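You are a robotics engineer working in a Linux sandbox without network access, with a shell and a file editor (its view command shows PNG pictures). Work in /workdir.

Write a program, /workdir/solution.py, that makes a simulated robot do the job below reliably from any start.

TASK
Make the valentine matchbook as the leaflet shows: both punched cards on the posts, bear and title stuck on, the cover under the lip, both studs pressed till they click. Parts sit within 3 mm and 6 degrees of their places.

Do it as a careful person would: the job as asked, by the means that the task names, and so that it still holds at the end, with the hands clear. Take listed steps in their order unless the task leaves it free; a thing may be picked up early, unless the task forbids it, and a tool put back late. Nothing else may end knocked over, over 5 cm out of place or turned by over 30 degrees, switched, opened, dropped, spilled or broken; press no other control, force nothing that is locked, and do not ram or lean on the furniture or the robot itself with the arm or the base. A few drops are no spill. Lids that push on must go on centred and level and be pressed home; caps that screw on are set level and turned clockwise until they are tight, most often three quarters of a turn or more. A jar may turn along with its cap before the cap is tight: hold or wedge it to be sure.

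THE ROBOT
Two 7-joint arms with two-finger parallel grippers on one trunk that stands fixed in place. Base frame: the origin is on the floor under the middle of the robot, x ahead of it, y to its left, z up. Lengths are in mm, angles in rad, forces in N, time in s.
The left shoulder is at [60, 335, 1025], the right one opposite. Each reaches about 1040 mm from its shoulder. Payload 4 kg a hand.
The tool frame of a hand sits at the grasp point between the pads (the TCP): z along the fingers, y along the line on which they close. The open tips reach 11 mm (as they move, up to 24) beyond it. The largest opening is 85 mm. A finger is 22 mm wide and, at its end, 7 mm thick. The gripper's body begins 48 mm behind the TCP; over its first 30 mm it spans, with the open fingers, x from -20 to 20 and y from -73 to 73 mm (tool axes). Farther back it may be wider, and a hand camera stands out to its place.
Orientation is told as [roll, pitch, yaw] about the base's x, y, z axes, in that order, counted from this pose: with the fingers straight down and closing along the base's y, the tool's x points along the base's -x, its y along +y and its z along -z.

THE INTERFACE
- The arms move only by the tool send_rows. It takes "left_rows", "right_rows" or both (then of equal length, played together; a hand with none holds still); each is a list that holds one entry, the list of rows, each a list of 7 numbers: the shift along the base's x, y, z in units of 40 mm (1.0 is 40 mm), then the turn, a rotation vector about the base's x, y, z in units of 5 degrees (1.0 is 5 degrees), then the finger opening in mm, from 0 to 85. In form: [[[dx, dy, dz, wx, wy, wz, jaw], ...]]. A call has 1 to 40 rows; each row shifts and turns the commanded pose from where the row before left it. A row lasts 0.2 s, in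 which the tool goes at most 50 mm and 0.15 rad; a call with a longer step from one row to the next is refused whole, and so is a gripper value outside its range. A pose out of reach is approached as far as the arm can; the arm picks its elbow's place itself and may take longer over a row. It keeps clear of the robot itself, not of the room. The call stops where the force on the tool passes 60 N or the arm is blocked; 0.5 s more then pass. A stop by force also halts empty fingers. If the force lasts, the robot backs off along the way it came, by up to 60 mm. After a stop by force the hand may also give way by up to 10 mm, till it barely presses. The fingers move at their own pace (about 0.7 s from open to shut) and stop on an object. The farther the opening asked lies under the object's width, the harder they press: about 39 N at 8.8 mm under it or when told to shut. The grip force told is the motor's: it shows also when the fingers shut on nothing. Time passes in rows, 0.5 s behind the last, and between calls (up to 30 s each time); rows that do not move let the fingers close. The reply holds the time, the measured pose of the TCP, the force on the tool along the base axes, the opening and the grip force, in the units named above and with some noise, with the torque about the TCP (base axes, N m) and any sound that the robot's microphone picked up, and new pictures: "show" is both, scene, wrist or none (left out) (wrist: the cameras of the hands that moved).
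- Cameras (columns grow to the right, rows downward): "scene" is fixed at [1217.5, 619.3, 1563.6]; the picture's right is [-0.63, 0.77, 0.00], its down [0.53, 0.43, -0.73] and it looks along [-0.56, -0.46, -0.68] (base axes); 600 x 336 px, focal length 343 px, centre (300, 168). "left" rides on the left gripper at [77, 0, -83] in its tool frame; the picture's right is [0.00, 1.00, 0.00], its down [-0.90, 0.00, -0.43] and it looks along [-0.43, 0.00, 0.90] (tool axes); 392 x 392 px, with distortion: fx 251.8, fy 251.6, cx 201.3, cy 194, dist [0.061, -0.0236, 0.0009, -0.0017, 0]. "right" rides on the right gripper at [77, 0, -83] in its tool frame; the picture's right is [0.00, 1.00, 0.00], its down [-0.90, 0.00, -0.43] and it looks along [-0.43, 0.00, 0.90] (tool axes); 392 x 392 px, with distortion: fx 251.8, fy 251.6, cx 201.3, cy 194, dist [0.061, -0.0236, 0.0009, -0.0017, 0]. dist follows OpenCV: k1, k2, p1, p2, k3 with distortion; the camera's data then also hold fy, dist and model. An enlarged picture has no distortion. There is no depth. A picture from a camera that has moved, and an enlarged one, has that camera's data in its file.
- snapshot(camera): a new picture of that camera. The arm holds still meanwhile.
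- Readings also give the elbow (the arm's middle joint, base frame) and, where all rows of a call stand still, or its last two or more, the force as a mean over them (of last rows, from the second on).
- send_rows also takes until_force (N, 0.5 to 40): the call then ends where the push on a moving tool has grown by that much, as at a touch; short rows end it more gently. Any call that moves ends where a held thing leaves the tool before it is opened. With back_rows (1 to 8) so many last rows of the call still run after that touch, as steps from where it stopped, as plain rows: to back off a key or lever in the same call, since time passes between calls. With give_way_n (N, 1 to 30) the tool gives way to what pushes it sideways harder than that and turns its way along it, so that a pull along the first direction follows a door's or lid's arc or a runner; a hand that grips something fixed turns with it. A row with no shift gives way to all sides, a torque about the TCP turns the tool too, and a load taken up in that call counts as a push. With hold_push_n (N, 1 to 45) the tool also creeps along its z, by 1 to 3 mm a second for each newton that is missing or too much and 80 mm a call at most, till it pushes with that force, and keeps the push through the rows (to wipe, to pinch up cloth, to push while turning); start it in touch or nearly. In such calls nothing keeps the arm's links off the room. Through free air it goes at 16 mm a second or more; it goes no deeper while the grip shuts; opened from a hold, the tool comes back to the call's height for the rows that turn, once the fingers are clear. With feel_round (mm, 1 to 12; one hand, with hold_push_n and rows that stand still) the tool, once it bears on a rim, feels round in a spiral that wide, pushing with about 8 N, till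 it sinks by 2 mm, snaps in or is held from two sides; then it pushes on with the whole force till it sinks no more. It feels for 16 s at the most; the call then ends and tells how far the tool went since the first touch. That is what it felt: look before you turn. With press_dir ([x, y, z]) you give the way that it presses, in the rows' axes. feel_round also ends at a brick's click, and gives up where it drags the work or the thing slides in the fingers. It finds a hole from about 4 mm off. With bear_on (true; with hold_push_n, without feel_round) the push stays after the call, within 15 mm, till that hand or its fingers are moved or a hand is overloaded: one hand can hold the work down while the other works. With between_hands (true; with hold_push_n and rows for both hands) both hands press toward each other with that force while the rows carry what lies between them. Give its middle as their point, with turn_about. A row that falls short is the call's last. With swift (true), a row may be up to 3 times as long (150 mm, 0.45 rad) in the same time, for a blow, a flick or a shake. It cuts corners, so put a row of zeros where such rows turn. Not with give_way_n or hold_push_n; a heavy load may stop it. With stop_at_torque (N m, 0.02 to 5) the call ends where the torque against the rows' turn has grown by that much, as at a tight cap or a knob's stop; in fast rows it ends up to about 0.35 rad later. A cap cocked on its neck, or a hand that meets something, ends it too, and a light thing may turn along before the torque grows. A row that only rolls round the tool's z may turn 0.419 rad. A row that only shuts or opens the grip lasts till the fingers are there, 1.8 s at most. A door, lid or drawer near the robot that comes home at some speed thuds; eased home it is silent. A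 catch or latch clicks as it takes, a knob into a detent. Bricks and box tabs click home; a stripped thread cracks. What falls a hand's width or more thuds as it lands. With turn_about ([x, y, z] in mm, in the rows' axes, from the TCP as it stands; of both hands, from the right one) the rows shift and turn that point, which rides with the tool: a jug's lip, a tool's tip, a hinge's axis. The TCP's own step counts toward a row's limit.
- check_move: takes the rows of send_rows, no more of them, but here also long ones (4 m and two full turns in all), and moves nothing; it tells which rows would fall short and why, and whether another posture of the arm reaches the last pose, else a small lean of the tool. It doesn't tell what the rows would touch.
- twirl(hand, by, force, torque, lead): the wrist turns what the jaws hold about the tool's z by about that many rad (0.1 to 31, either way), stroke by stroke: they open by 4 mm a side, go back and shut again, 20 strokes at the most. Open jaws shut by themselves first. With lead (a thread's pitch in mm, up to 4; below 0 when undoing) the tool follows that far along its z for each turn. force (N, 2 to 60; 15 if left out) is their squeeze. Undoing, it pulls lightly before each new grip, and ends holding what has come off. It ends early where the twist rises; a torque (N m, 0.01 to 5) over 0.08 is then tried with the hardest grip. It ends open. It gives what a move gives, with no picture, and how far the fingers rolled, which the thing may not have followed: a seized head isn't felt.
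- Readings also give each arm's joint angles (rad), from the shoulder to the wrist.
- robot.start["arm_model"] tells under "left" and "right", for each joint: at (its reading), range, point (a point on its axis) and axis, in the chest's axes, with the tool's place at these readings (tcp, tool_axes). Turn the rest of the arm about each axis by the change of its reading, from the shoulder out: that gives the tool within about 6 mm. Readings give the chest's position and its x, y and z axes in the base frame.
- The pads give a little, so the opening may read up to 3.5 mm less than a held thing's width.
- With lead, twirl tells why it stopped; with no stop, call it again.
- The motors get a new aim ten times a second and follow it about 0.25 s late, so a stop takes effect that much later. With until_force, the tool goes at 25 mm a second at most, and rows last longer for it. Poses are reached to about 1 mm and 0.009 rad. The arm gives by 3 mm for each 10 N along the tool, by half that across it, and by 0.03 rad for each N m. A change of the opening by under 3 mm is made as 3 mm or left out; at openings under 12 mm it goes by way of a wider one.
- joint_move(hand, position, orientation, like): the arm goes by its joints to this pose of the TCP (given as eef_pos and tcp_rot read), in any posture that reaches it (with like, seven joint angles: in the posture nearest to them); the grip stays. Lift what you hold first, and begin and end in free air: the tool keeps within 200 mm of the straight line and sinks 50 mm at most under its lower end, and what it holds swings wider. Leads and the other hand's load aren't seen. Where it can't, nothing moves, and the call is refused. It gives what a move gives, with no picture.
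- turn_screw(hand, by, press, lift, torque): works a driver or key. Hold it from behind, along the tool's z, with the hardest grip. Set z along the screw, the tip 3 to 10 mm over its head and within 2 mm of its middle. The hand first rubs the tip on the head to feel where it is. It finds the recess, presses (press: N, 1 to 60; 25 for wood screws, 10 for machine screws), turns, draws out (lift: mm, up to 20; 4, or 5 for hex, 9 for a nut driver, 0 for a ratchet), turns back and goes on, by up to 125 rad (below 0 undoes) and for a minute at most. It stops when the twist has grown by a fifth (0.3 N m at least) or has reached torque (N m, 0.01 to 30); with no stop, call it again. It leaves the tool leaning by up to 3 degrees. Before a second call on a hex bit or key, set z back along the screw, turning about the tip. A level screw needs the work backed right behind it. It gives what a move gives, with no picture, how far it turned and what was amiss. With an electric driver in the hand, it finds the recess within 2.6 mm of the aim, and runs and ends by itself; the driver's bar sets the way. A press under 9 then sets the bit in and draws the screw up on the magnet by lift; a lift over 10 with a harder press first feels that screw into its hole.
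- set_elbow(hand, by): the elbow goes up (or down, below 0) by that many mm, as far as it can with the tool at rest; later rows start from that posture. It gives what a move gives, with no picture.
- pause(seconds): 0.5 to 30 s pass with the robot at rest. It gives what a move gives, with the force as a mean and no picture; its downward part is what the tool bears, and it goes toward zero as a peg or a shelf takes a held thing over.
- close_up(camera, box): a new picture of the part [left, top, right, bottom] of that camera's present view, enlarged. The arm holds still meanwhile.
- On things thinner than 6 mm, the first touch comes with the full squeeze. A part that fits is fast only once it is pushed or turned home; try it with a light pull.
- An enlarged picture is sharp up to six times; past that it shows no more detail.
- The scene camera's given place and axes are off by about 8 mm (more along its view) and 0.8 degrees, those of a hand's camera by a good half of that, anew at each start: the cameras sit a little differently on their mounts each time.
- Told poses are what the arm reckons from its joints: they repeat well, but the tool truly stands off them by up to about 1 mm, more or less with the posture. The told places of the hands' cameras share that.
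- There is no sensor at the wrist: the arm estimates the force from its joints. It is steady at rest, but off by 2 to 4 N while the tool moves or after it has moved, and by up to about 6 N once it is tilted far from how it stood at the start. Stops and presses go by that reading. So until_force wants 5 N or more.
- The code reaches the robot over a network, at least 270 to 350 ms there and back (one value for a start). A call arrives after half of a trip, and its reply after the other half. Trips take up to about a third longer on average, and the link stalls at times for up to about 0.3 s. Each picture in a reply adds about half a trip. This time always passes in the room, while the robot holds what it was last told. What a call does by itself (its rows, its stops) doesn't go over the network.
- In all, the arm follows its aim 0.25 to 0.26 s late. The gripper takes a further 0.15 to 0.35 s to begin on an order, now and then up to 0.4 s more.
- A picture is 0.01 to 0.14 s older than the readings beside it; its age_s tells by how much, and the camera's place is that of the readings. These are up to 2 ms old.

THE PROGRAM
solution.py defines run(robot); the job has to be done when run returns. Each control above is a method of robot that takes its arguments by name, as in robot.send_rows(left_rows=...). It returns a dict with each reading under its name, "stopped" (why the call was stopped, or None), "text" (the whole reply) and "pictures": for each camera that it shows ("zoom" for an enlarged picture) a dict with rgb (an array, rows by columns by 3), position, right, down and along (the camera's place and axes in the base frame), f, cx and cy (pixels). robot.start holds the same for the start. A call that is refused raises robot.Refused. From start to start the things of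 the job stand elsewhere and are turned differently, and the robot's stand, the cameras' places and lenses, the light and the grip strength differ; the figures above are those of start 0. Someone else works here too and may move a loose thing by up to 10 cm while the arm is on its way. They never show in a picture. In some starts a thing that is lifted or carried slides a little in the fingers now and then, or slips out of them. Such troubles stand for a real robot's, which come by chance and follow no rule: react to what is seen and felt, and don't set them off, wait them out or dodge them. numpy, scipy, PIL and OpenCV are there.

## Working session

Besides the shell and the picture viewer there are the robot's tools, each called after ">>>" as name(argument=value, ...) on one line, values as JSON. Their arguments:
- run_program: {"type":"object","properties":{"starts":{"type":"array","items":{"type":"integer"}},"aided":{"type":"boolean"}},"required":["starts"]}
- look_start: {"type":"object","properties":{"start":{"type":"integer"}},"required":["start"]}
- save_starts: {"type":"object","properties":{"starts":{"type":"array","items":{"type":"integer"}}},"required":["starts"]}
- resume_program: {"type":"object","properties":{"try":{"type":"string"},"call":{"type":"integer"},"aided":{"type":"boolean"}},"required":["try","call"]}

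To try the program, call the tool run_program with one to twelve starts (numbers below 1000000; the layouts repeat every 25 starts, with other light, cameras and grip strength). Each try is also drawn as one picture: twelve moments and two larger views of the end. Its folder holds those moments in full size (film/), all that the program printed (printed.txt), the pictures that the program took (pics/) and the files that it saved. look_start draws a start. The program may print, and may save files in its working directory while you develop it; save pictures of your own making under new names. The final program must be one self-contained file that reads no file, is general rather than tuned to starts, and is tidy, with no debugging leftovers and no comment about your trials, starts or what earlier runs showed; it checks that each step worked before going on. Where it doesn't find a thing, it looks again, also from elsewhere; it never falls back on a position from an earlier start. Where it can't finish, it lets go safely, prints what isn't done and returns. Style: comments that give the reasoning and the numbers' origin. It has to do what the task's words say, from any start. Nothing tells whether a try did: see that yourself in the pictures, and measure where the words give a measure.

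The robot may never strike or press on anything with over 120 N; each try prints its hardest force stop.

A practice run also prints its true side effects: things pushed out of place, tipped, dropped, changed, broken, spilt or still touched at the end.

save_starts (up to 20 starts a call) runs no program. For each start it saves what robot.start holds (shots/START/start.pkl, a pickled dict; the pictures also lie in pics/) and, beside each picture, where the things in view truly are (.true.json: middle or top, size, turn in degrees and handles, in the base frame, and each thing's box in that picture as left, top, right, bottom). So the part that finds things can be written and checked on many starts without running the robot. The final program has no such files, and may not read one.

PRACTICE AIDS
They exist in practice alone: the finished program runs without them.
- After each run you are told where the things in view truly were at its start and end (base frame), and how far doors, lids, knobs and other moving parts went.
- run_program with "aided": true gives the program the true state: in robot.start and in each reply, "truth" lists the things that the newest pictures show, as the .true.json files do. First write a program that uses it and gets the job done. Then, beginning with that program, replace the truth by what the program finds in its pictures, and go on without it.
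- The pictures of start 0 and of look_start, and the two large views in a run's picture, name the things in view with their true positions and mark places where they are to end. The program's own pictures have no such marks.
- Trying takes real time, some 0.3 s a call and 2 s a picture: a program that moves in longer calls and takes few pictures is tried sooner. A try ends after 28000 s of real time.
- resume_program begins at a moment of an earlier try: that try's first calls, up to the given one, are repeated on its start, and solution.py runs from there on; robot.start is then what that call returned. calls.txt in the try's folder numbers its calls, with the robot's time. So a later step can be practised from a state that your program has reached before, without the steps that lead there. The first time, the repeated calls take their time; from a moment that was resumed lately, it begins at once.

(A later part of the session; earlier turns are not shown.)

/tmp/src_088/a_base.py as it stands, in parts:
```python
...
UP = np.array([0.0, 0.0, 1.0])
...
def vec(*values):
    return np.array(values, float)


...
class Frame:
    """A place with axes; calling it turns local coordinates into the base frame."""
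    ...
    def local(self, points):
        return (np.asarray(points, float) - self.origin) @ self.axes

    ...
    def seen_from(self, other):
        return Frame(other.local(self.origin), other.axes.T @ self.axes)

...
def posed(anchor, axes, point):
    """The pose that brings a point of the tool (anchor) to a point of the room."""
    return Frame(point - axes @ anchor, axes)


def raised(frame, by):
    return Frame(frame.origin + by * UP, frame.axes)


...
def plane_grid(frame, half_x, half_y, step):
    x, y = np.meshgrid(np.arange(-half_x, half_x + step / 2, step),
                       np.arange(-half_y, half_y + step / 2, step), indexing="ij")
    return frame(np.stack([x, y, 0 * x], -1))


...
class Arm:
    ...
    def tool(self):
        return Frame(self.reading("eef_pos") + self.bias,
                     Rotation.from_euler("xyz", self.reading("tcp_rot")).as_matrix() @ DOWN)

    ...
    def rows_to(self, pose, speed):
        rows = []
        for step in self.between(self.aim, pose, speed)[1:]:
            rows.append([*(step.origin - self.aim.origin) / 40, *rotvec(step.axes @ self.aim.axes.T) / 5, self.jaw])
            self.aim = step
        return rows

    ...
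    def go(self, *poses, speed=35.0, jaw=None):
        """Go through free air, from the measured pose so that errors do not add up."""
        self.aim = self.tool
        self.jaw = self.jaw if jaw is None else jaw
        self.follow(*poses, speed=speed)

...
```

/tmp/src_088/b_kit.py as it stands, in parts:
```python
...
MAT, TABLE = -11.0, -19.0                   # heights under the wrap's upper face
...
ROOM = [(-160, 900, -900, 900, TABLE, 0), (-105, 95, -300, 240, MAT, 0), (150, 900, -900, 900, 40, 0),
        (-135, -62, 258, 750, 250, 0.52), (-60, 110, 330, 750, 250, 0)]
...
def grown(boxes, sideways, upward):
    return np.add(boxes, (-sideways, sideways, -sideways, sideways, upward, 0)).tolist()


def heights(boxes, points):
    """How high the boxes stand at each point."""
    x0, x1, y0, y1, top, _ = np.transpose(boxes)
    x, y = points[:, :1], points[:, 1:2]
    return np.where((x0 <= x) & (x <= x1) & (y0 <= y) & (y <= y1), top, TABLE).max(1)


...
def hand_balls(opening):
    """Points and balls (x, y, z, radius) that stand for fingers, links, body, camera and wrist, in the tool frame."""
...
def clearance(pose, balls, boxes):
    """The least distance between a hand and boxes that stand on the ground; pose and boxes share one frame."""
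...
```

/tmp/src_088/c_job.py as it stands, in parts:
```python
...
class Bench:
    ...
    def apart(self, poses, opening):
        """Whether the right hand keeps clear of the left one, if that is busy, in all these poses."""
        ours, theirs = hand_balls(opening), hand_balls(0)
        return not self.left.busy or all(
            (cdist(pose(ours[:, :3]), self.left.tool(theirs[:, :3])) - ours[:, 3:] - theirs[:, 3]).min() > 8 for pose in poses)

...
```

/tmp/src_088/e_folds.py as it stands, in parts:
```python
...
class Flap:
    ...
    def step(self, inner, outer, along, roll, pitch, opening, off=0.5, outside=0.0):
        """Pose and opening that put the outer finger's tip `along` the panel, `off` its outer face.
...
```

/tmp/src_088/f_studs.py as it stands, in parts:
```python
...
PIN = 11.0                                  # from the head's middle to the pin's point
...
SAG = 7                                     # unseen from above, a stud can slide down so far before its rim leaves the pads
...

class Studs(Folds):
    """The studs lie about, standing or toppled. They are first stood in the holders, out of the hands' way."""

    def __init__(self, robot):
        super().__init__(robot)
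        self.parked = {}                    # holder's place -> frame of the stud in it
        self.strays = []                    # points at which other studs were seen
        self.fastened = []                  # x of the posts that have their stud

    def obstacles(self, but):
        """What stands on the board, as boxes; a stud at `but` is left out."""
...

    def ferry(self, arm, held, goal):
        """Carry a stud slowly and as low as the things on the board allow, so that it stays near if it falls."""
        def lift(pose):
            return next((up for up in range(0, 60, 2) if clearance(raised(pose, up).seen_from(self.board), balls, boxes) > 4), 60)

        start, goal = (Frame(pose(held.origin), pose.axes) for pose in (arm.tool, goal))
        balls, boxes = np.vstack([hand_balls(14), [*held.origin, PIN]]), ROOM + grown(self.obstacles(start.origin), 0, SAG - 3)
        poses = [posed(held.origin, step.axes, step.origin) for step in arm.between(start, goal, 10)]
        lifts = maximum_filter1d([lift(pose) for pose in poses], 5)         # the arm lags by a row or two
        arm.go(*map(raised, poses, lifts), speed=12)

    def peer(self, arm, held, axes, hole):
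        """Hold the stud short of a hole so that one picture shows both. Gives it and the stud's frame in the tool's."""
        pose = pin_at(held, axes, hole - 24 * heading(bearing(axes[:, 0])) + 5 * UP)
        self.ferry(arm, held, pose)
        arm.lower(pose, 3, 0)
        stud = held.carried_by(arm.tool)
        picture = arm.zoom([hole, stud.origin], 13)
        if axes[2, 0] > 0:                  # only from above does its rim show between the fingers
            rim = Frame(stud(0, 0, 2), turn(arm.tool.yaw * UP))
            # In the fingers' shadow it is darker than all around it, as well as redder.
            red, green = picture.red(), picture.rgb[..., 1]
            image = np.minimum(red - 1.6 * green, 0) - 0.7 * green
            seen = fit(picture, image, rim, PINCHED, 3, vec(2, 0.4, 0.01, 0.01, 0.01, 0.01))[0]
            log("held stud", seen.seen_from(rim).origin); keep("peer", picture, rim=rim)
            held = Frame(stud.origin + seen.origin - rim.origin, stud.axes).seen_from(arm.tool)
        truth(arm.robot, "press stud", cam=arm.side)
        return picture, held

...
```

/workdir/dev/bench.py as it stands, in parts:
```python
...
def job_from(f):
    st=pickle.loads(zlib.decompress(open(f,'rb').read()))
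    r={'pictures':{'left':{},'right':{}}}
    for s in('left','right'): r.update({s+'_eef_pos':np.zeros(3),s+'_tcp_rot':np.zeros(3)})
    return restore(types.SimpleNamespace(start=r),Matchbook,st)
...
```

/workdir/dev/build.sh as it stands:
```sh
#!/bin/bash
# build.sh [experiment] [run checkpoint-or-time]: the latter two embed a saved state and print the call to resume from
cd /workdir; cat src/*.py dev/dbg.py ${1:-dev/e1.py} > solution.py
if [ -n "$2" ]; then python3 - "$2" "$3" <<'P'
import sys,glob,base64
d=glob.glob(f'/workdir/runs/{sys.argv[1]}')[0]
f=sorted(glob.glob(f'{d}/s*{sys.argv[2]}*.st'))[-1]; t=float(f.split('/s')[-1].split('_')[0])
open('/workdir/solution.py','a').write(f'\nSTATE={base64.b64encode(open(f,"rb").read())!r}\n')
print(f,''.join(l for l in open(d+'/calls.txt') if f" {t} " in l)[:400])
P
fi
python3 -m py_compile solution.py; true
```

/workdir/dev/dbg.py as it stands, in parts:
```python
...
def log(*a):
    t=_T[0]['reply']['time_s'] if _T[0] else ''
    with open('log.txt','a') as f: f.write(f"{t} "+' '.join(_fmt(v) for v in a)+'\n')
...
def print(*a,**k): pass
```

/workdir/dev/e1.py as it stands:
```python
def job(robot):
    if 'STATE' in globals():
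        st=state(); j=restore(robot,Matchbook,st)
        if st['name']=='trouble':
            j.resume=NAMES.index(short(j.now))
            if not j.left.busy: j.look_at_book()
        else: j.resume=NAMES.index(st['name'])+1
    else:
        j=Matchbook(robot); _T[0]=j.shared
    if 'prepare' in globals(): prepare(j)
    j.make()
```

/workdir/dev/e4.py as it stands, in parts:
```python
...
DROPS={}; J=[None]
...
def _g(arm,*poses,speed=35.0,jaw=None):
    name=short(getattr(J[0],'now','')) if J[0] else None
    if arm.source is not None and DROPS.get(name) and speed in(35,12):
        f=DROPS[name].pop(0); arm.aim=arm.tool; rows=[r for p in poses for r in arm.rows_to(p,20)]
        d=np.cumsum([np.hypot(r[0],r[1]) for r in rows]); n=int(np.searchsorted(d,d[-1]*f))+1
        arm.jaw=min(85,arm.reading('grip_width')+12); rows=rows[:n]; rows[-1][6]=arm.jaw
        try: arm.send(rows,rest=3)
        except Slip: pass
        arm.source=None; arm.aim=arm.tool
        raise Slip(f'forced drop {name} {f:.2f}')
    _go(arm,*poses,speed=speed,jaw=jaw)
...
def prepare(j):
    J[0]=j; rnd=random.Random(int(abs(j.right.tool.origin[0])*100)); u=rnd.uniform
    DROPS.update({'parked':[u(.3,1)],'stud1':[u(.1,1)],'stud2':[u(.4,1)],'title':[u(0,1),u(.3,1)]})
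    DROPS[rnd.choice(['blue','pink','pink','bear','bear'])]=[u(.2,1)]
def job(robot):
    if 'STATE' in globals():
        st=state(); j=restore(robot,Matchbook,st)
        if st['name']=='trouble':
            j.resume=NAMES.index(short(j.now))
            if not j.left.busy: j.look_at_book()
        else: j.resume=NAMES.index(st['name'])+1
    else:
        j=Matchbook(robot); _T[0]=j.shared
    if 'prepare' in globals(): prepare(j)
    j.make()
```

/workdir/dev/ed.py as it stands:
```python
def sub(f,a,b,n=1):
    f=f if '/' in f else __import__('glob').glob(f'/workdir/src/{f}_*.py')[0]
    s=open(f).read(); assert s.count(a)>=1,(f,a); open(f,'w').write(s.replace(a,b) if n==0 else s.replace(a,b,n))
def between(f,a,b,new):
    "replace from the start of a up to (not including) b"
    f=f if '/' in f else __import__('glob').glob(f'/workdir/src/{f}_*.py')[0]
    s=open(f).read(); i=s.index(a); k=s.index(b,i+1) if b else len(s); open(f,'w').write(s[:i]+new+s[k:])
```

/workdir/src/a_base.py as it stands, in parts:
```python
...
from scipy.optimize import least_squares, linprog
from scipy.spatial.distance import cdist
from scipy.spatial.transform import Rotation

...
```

```bash
cd /workdir; cat dev/bench.py; python3 - <<'P'
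import sys; sys.path.insert(0,'dev')
from ed import *
sub('a',"from scipy.spatial.distance import cdist\n","from scipy.sparse.csgraph import dijkstra\nfrom scipy.spatial.distance import cdist\n")
sub('f','''class Studs(Folds):
''','''def lane(start, goal, boxes):
    """The corners of a way over the board that shuns edges: a stud that falls on one is flung aside, even off the table.

    Edges that face along x count most, as the table is narrow that way. One of 11 mm is worth a detour of 150 mm.
    """
    cells = plane_grid(Frame((0, 0, 0)), 200, 400, 4)
    step_x, step_y = np.gradient(heights(boxes, cells.reshape(-1, 3)).reshape(cells.shape[:2]))
    risk = 1 + cv2.GaussianBlur(0.6 * step_x ** 2 + 0.25 * step_y ** 2, (0, 0), 3)
    nodes = np.array([start[:2], goal[:2], *itertools.product(range(-80, 81, 20), range(-240, 141, 20))])
    lines = np.linspace(nodes[:, None], nodes[None], 50) - cells[0, 0, :2]
    costs = map_coordinates(risk, np.moveaxis(lines, -1, 0) / 4, order=1, mode="nearest").mean(0) * cdist(nodes, nodes)
    onward, way = dijkstra(costs + 10, indices=1, return_predecessors=True)[1], [0]     # a corner counts as 10 mm
    while way[-1] != 1:
        way.append(onward[way[-1]])
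    return nodes[way]


class Studs(Folds):
''')
between('f','    def ferry(self, arm, held, goal):','    def peer(self','''    def ferry(self, arm, held, goal):
        """Carry a stud slowly and as low as the things on the board allow, so that it stays near if it falls."""
        def poses(corners):
            """At the table's height, 10 mm apart, the hand turning evenly on the way."""
            lengths = np.r_[0, np.linalg.norm(np.diff(corners, axis=0), axis=1).cumsum()]
            steps = arm.between(Frame((0, 0, 0), arm.tool.axes), Frame(lengths[-1] * UP, goal.axes), 10)
            points = [self.board(*(np.interp(step.origin[2], lengths, c) for c in corners.T), TABLE + PIN) for step in steps]
            return [posed(held.origin, step.axes, point) for step, point in zip(steps, points)]

        def lift(pose):
            return next((up for up in range(0, 80, 2) if clearance(raised(pose, up).seen_from(self.board), balls, boxes) > 4), 80)

        things = self.obstacles(arm.tool(held.origin))
        balls, boxes = np.vstack([hand_balls(14), [*held.origin, PIN]]), ROOM + grown(things, 0, SAG - 3)
        corners = lane(*self.board.local([arm.tool(held.origin), goal(held.origin)]), ROOM + things)
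        for way in (poses(corners), poses(corners[[0, -1]])):       # straight on if the arm cannot go round
            lifts = maximum_filter1d([lift(pose) for pose in way], 5)       # the arm lags by a row or two
            way = list(map(raised, way, lifts))
            if all(map(arm.reaches, way)) and self.apart(way, 14):
                break
        log("lane", corners.round(), len(way), lifts)
        arm.go(*way, speed=12)

''')
P
sed -n '/def ferry/,/def peer/p' src/f_studs.py
```

```text
exec(open('/workdir/dev/off.py').read())
import pickle,zlib
def job_from(f):
    st=pickle.loads(zlib.decompress(open(f,'rb').read()))
    r={'pictures':{'left':{},'right':{}}}
    for s in('left','right'): r.update({s+'_eef_pos':np.zeros(3),s+'_tcp_rot':np.zeros(3)})
    return restore(types.SimpleNamespace(start=r),Matchbook,st)
def cases(pattern):
    "run dir, time, part name, true centre, yaw, tile files, found files"
    for d in sorted(glob.glob('/workdir/runs/'+pattern)):
        L=open(d+'/log.txt').read().split('\n'); tiles=sorted(glob.glob(d+'/k*_tile.pkl')); T=[float(f.split('/k')[-1].split('_')[0]) for f in tiles]
        for i,l in enumerate(L):
            m=re.match(r'([\d.]+) spotted (blue card|pink card|bear|title)',l)
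            if not m: continue
            t=float(m.group(1)); k=T.index(t)
            tr=next((x for x in (re.search(m.group(2)+r' ?(?:sticker)?:(\[.*?\]) y(\S+) t(\d+)',q) for q in L[i:i+14]) if x),None)
            if not tr: continue
            sts=[f for f in sorted(glob.glob(d+'/s*.st')) if float(f.split('/s')[-1].split('_')[0])<=t]
            fo=[f for f in sorted(glob.glob(d+'/k*_found.pkl')) if t<float(f.split('/k')[-1].split('_')[0])<t+18]
            yield d,t,m.group(2),np.array(eval(tr.group(1)),float),float(tr.group(2)),tiles[k-3:k+1],fo,sts[-1]
def zoom_at(d,t,j,side='right'):
    Z=[float(c.split()[1]) for c in open(d+'/calls.txt') if 'close_up' in c]
    F=sorted(glob.glob(d+'/pics/*_zoom.png'),key=lambda f:int(f.split('/')[-1].split('_')[0])); a=getattr(j,side)
    return load(F[sum(z<=t for z in Z)],a.mount,a.bias,a.skew)
def pics(d,kind,t,n=1,side='right',j=None):
    "the last n pictures of this kind up to time t"
    C=[c.split() for c in open(d+'/calls.txt') if 'close_up' in c or 'snapshot' in c]
    F=sorted([f for f in glob.glob(d+'/pics/*.png') if not f.split('/')[-1].startswith('000_')],key=lambda f:int(f.split('/')[-1].split('_')[0]))
    assert len(F)==len(C),(len(F),len(C))
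    a=getattr(j,side)
    return [load(f,a.mount,a.bias,a.skew) for f in [f for f,c in zip(F,C) if float(c[1])<=t+.7 and f.endswith(f'_{kind}.png')][-n:]]
def job_at(d,t):
    return job_from([f for f in sorted(glob.glob(d+'/s*.st')) if float(f.split('/s')[-1].split('_')[0])<=t][-1])
    def ferry(self, arm, held, goal):
        """Carry a stud slowly and as low as the things on the board allow, so that it stays near if it falls."""
        def poses(corners):
            """At the table's height, 10 mm apart, the hand turning evenly on the way."""
            lengths = np.r_[0, np.linalg.norm(np.diff(corners, axis=0), axis=1).cumsum()]
            steps = arm.between(Frame((0, 0, 0), arm.tool.axes), Frame(lengths[-1] * UP, goal.axes), 10)
            points = [self.board(*(np.interp(step.origin[2], lengths, c) for c in corners.T), TABLE + PIN) for step in steps]
            return [posed(held.origin, step.axes, point) for step, point in zip(steps, points)]

        def lift(pose):
            return next((up for up in range(0, 80, 2) if clearance(raised(pose, up).seen_from(self.board), balls, boxes) > 4), 80)

        things = self.obstacles(arm.tool(held.origin))
        balls, boxes = np.vstack([hand_balls(14), [*held.origin, PIN]]), ROOM + grown(things, 0, SAG - 3)
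        corners = lane(*self.board.local([arm.tool(held.origin), goal(held.origin)]), ROOM + things)
        for way in (poses(corners), poses(corners[[0, -1]])):       # straight on if the arm cannot go round
            lifts = maximum_filter1d([lift(pose) for pose in way], 5)       # the arm lags by a row or two
            way = list(map(raised, way, lifts))
            if all(map(arm.reaches, way)) and self.apart(way, 14):
                break
        log("lane", corners.round(), len(way), lifts)
        arm.go(*way, speed=12)

    def peer(self, arm, held, axes, hole):
```

```bash
cd /workdir; python3 - <<'P'
import sys; sys.path.insert(0,'dev')
from ed import *
sub('f','''            lifts = maximum_filter1d([lift(pose) for pose in way], 5)       # the arm lags by a row or two
            way = list(map(raised, way, lifts))
''','''            lifts = [lift(pose) for pose in way]
            for end, pose in ((0, arm.tool), (-1, goal)):
                lifts[end] = max(lifts[end], pose.origin[2] - way[end].origin[2])
            way = list(map(raised, way, maximum_filter1d(lifts, 5)))        # the arm lags by a row or two
''')
sub('f','''        log("lane", corners.round(), len(way), lifts)
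''','''        log("lane", corners.round(), len(way), np.array([self.board.local(p(held.origin))[2] - PIN for p in way]).round().astype(int))
''')
P
cat dev/off.py | head -20; cat > dev/t_lane.py <<'P'
exec(open('/workdir/dev/bench.py').read())
import time
def draw(j,routes):
    S=2.0; cells=plane_grid(Frame((0,0,0)),170,320,0.5)
    g=heights(ROOM+j.obstacles(vec(0,0,0)),cells.reshape(-1,3)).reshape(cells.shape[:2])
    im=cv2.cvtColor(np.uint8(np.clip((g+22)*6,0,255)),cv2.COLOR_GRAY2BGR)
    for k,w in enumerate(routes):
        p=np.int32((w[:,:2]+(170,320))[:,::-1]*2); c=[(0,0,255),(0,255,0),(255,100,0),(0,255,255),(255,0,255)][k%5]
        cv2.polylines(im,[p],False,c,2); cv2.circle(im,tuple(p[0].tolist()),6,c,-1)
    return im[::-1]
ims=[]
j=job_from('/workdir/runs/083_start116/s0293.3_parked.st'); j.parked.pop(min(j.parked))
B=ROOM+j.obstacles(vec(0,0,0)); t=time.time()
ims.append(draw(j,[lane(vec(*s),vec(-75,-229),B) for s in[(-82,55),(-120,-50),(70,-100),(90,40),(-20,125),(-140,-300),(100,-250),(-50,-60)]])); print((time.time()-t)/8)
j=job_from('/workdir/runs/083_start116/s0604.1_folded.st'); j.parked.pop(min(j.parked)); B=ROOM+j.obstacles(vec(0,0,0))
r=[lane(vec(-75,-205),vec(18,19),B)]; j.parked.clear(); B=ROOM+j.obstacles(vec(0,0,0)); r+=[lane(vec(-75,-160),vec(-18,19),B),lane(vec(-18,43),vec(-18,19),B),lane(vec(-60,20),vec(-75,-184),B),lane(vec(60,20),vec(-75,-184),B)]
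j=job_from('/workdir/runs/083_start116/s0604.1_folded.st'); j.parked.pop(min(j.parked))
ims.append(draw(j,r)); cv2.imwrite('/tmp/m.png',np.vstack(ims))
P
python3 dev/t_lane.py
```

```text
import glob,json,re,os,types
for _f in sorted(glob.glob('/workdir/src/*.py')): exec(compile(open(_f).read(),_f,'exec'))
exec(open('/workdir/dev/dbg.py').read()); del print
def log(*a): print(*[_fmt(v) for v in a])
def load(f,mount=np.zeros(6),bias=np.zeros(3),skew=np.zeros(3)):
    f=f.replace('.png','').replace('.json','')
    j=json.load(open(f+'.json')); p={k:(np.array(v,float) if isinstance(v,list) else v) for k,v in j.items()}
    p['rgb']=cv2.imread(f+'.png')[:,:,::-1].copy()
    return Picture(p,types.SimpleNamespace(mount=np.array(mount,float),bias=np.array(bias,float),skew=np.array(skew,float)))
def ortho(p,frame,hx,hy,step):
    g=plane_grid(frame,hx,hy,step)
    return np.nan_to_num(np.stack([p.sample(p.rgb[...,k],g) for k in range(3)],-1)).astype(np.uint8)
def save(f,im): cv2.imwrite(f,np.ascontiguousarray(np.asarray(im)[:,:,::-1]))
def mounts(d):
    return [np.array(eval(re.search(r'mount (\[.*?\])',l).group(1))) for l in open(d+'/log.txt') if ' mount ' in l]
def draw(p,pts,col=(0,255,0),im=None,k=2):
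    im=cv2.resize(p.rgb.astype(np.uint8),None,fx=k,fy=k,interpolation=cv2.INTER_CUBIC) if im is None else im
    for u in p.pixels(np.atleast_2d(pts)): cv2.circle(im,(int((u[0]*k-.5)*16),int((u[1]*k-.5)*16)),16,col,-1,cv2.LINE_AA,4)
    return im
def kept(f):
0.12952923774719238
```

View /tmp/m.png

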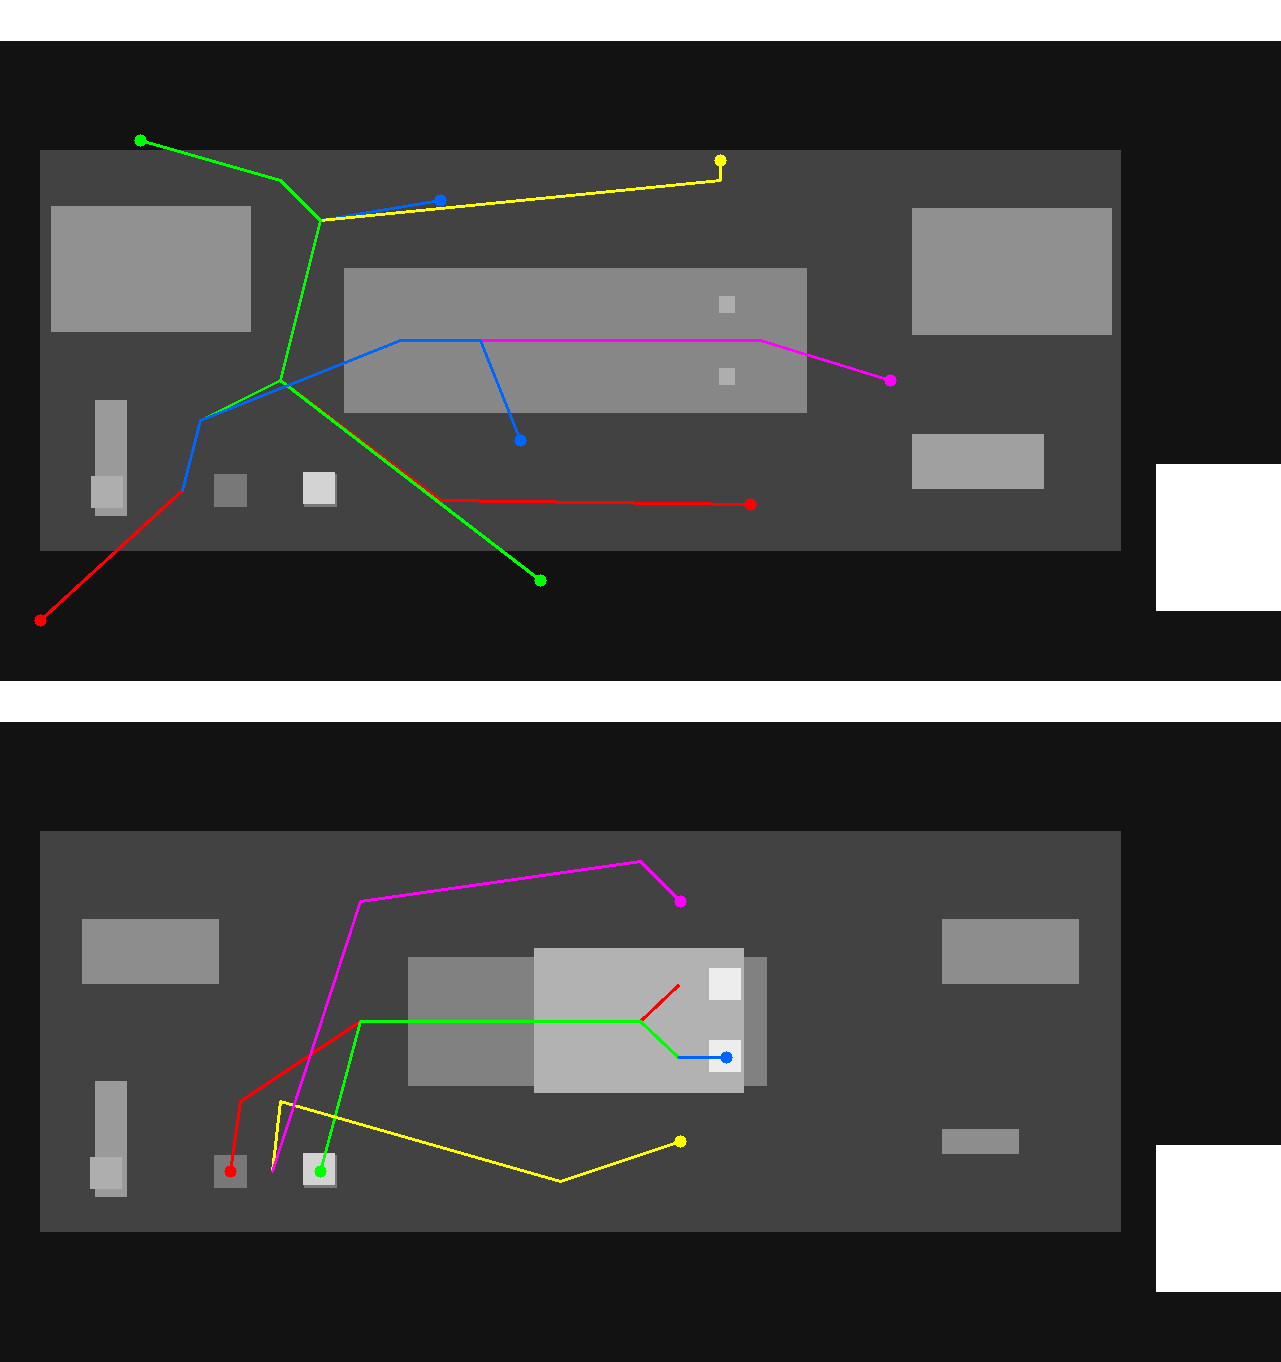

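```bash
cd /workdir; python3 - <<'P'
import sys; sys.path.insert(0,'dev')
from ed import *
sub('f',"itertools.product(range(-80, 81, 20), range(-240, 141, 20))","itertools.product(np.linspace(-70, 70, 9), range(-240, 141, 20))")
s=open('dev/e4.py').read()
a=s.index("    DROPS.update("); b=s.index("def job(")
s=s[:a]+"    DROPS.update({'parked':[u(.2,1),u(.5,1)],'stud1':[u(.05,1)],'stud2':[u(.05,1)]})\n"+s[b:]
s=s.replace("speed in(35,12)","speed==12").replace("arm.rows_to(p,20)","arm.rows_to(p,12)")
open('dev/e12.py','w').write(s)
P
dev/build.sh dev/e12.py
```

```text
(no output)
```

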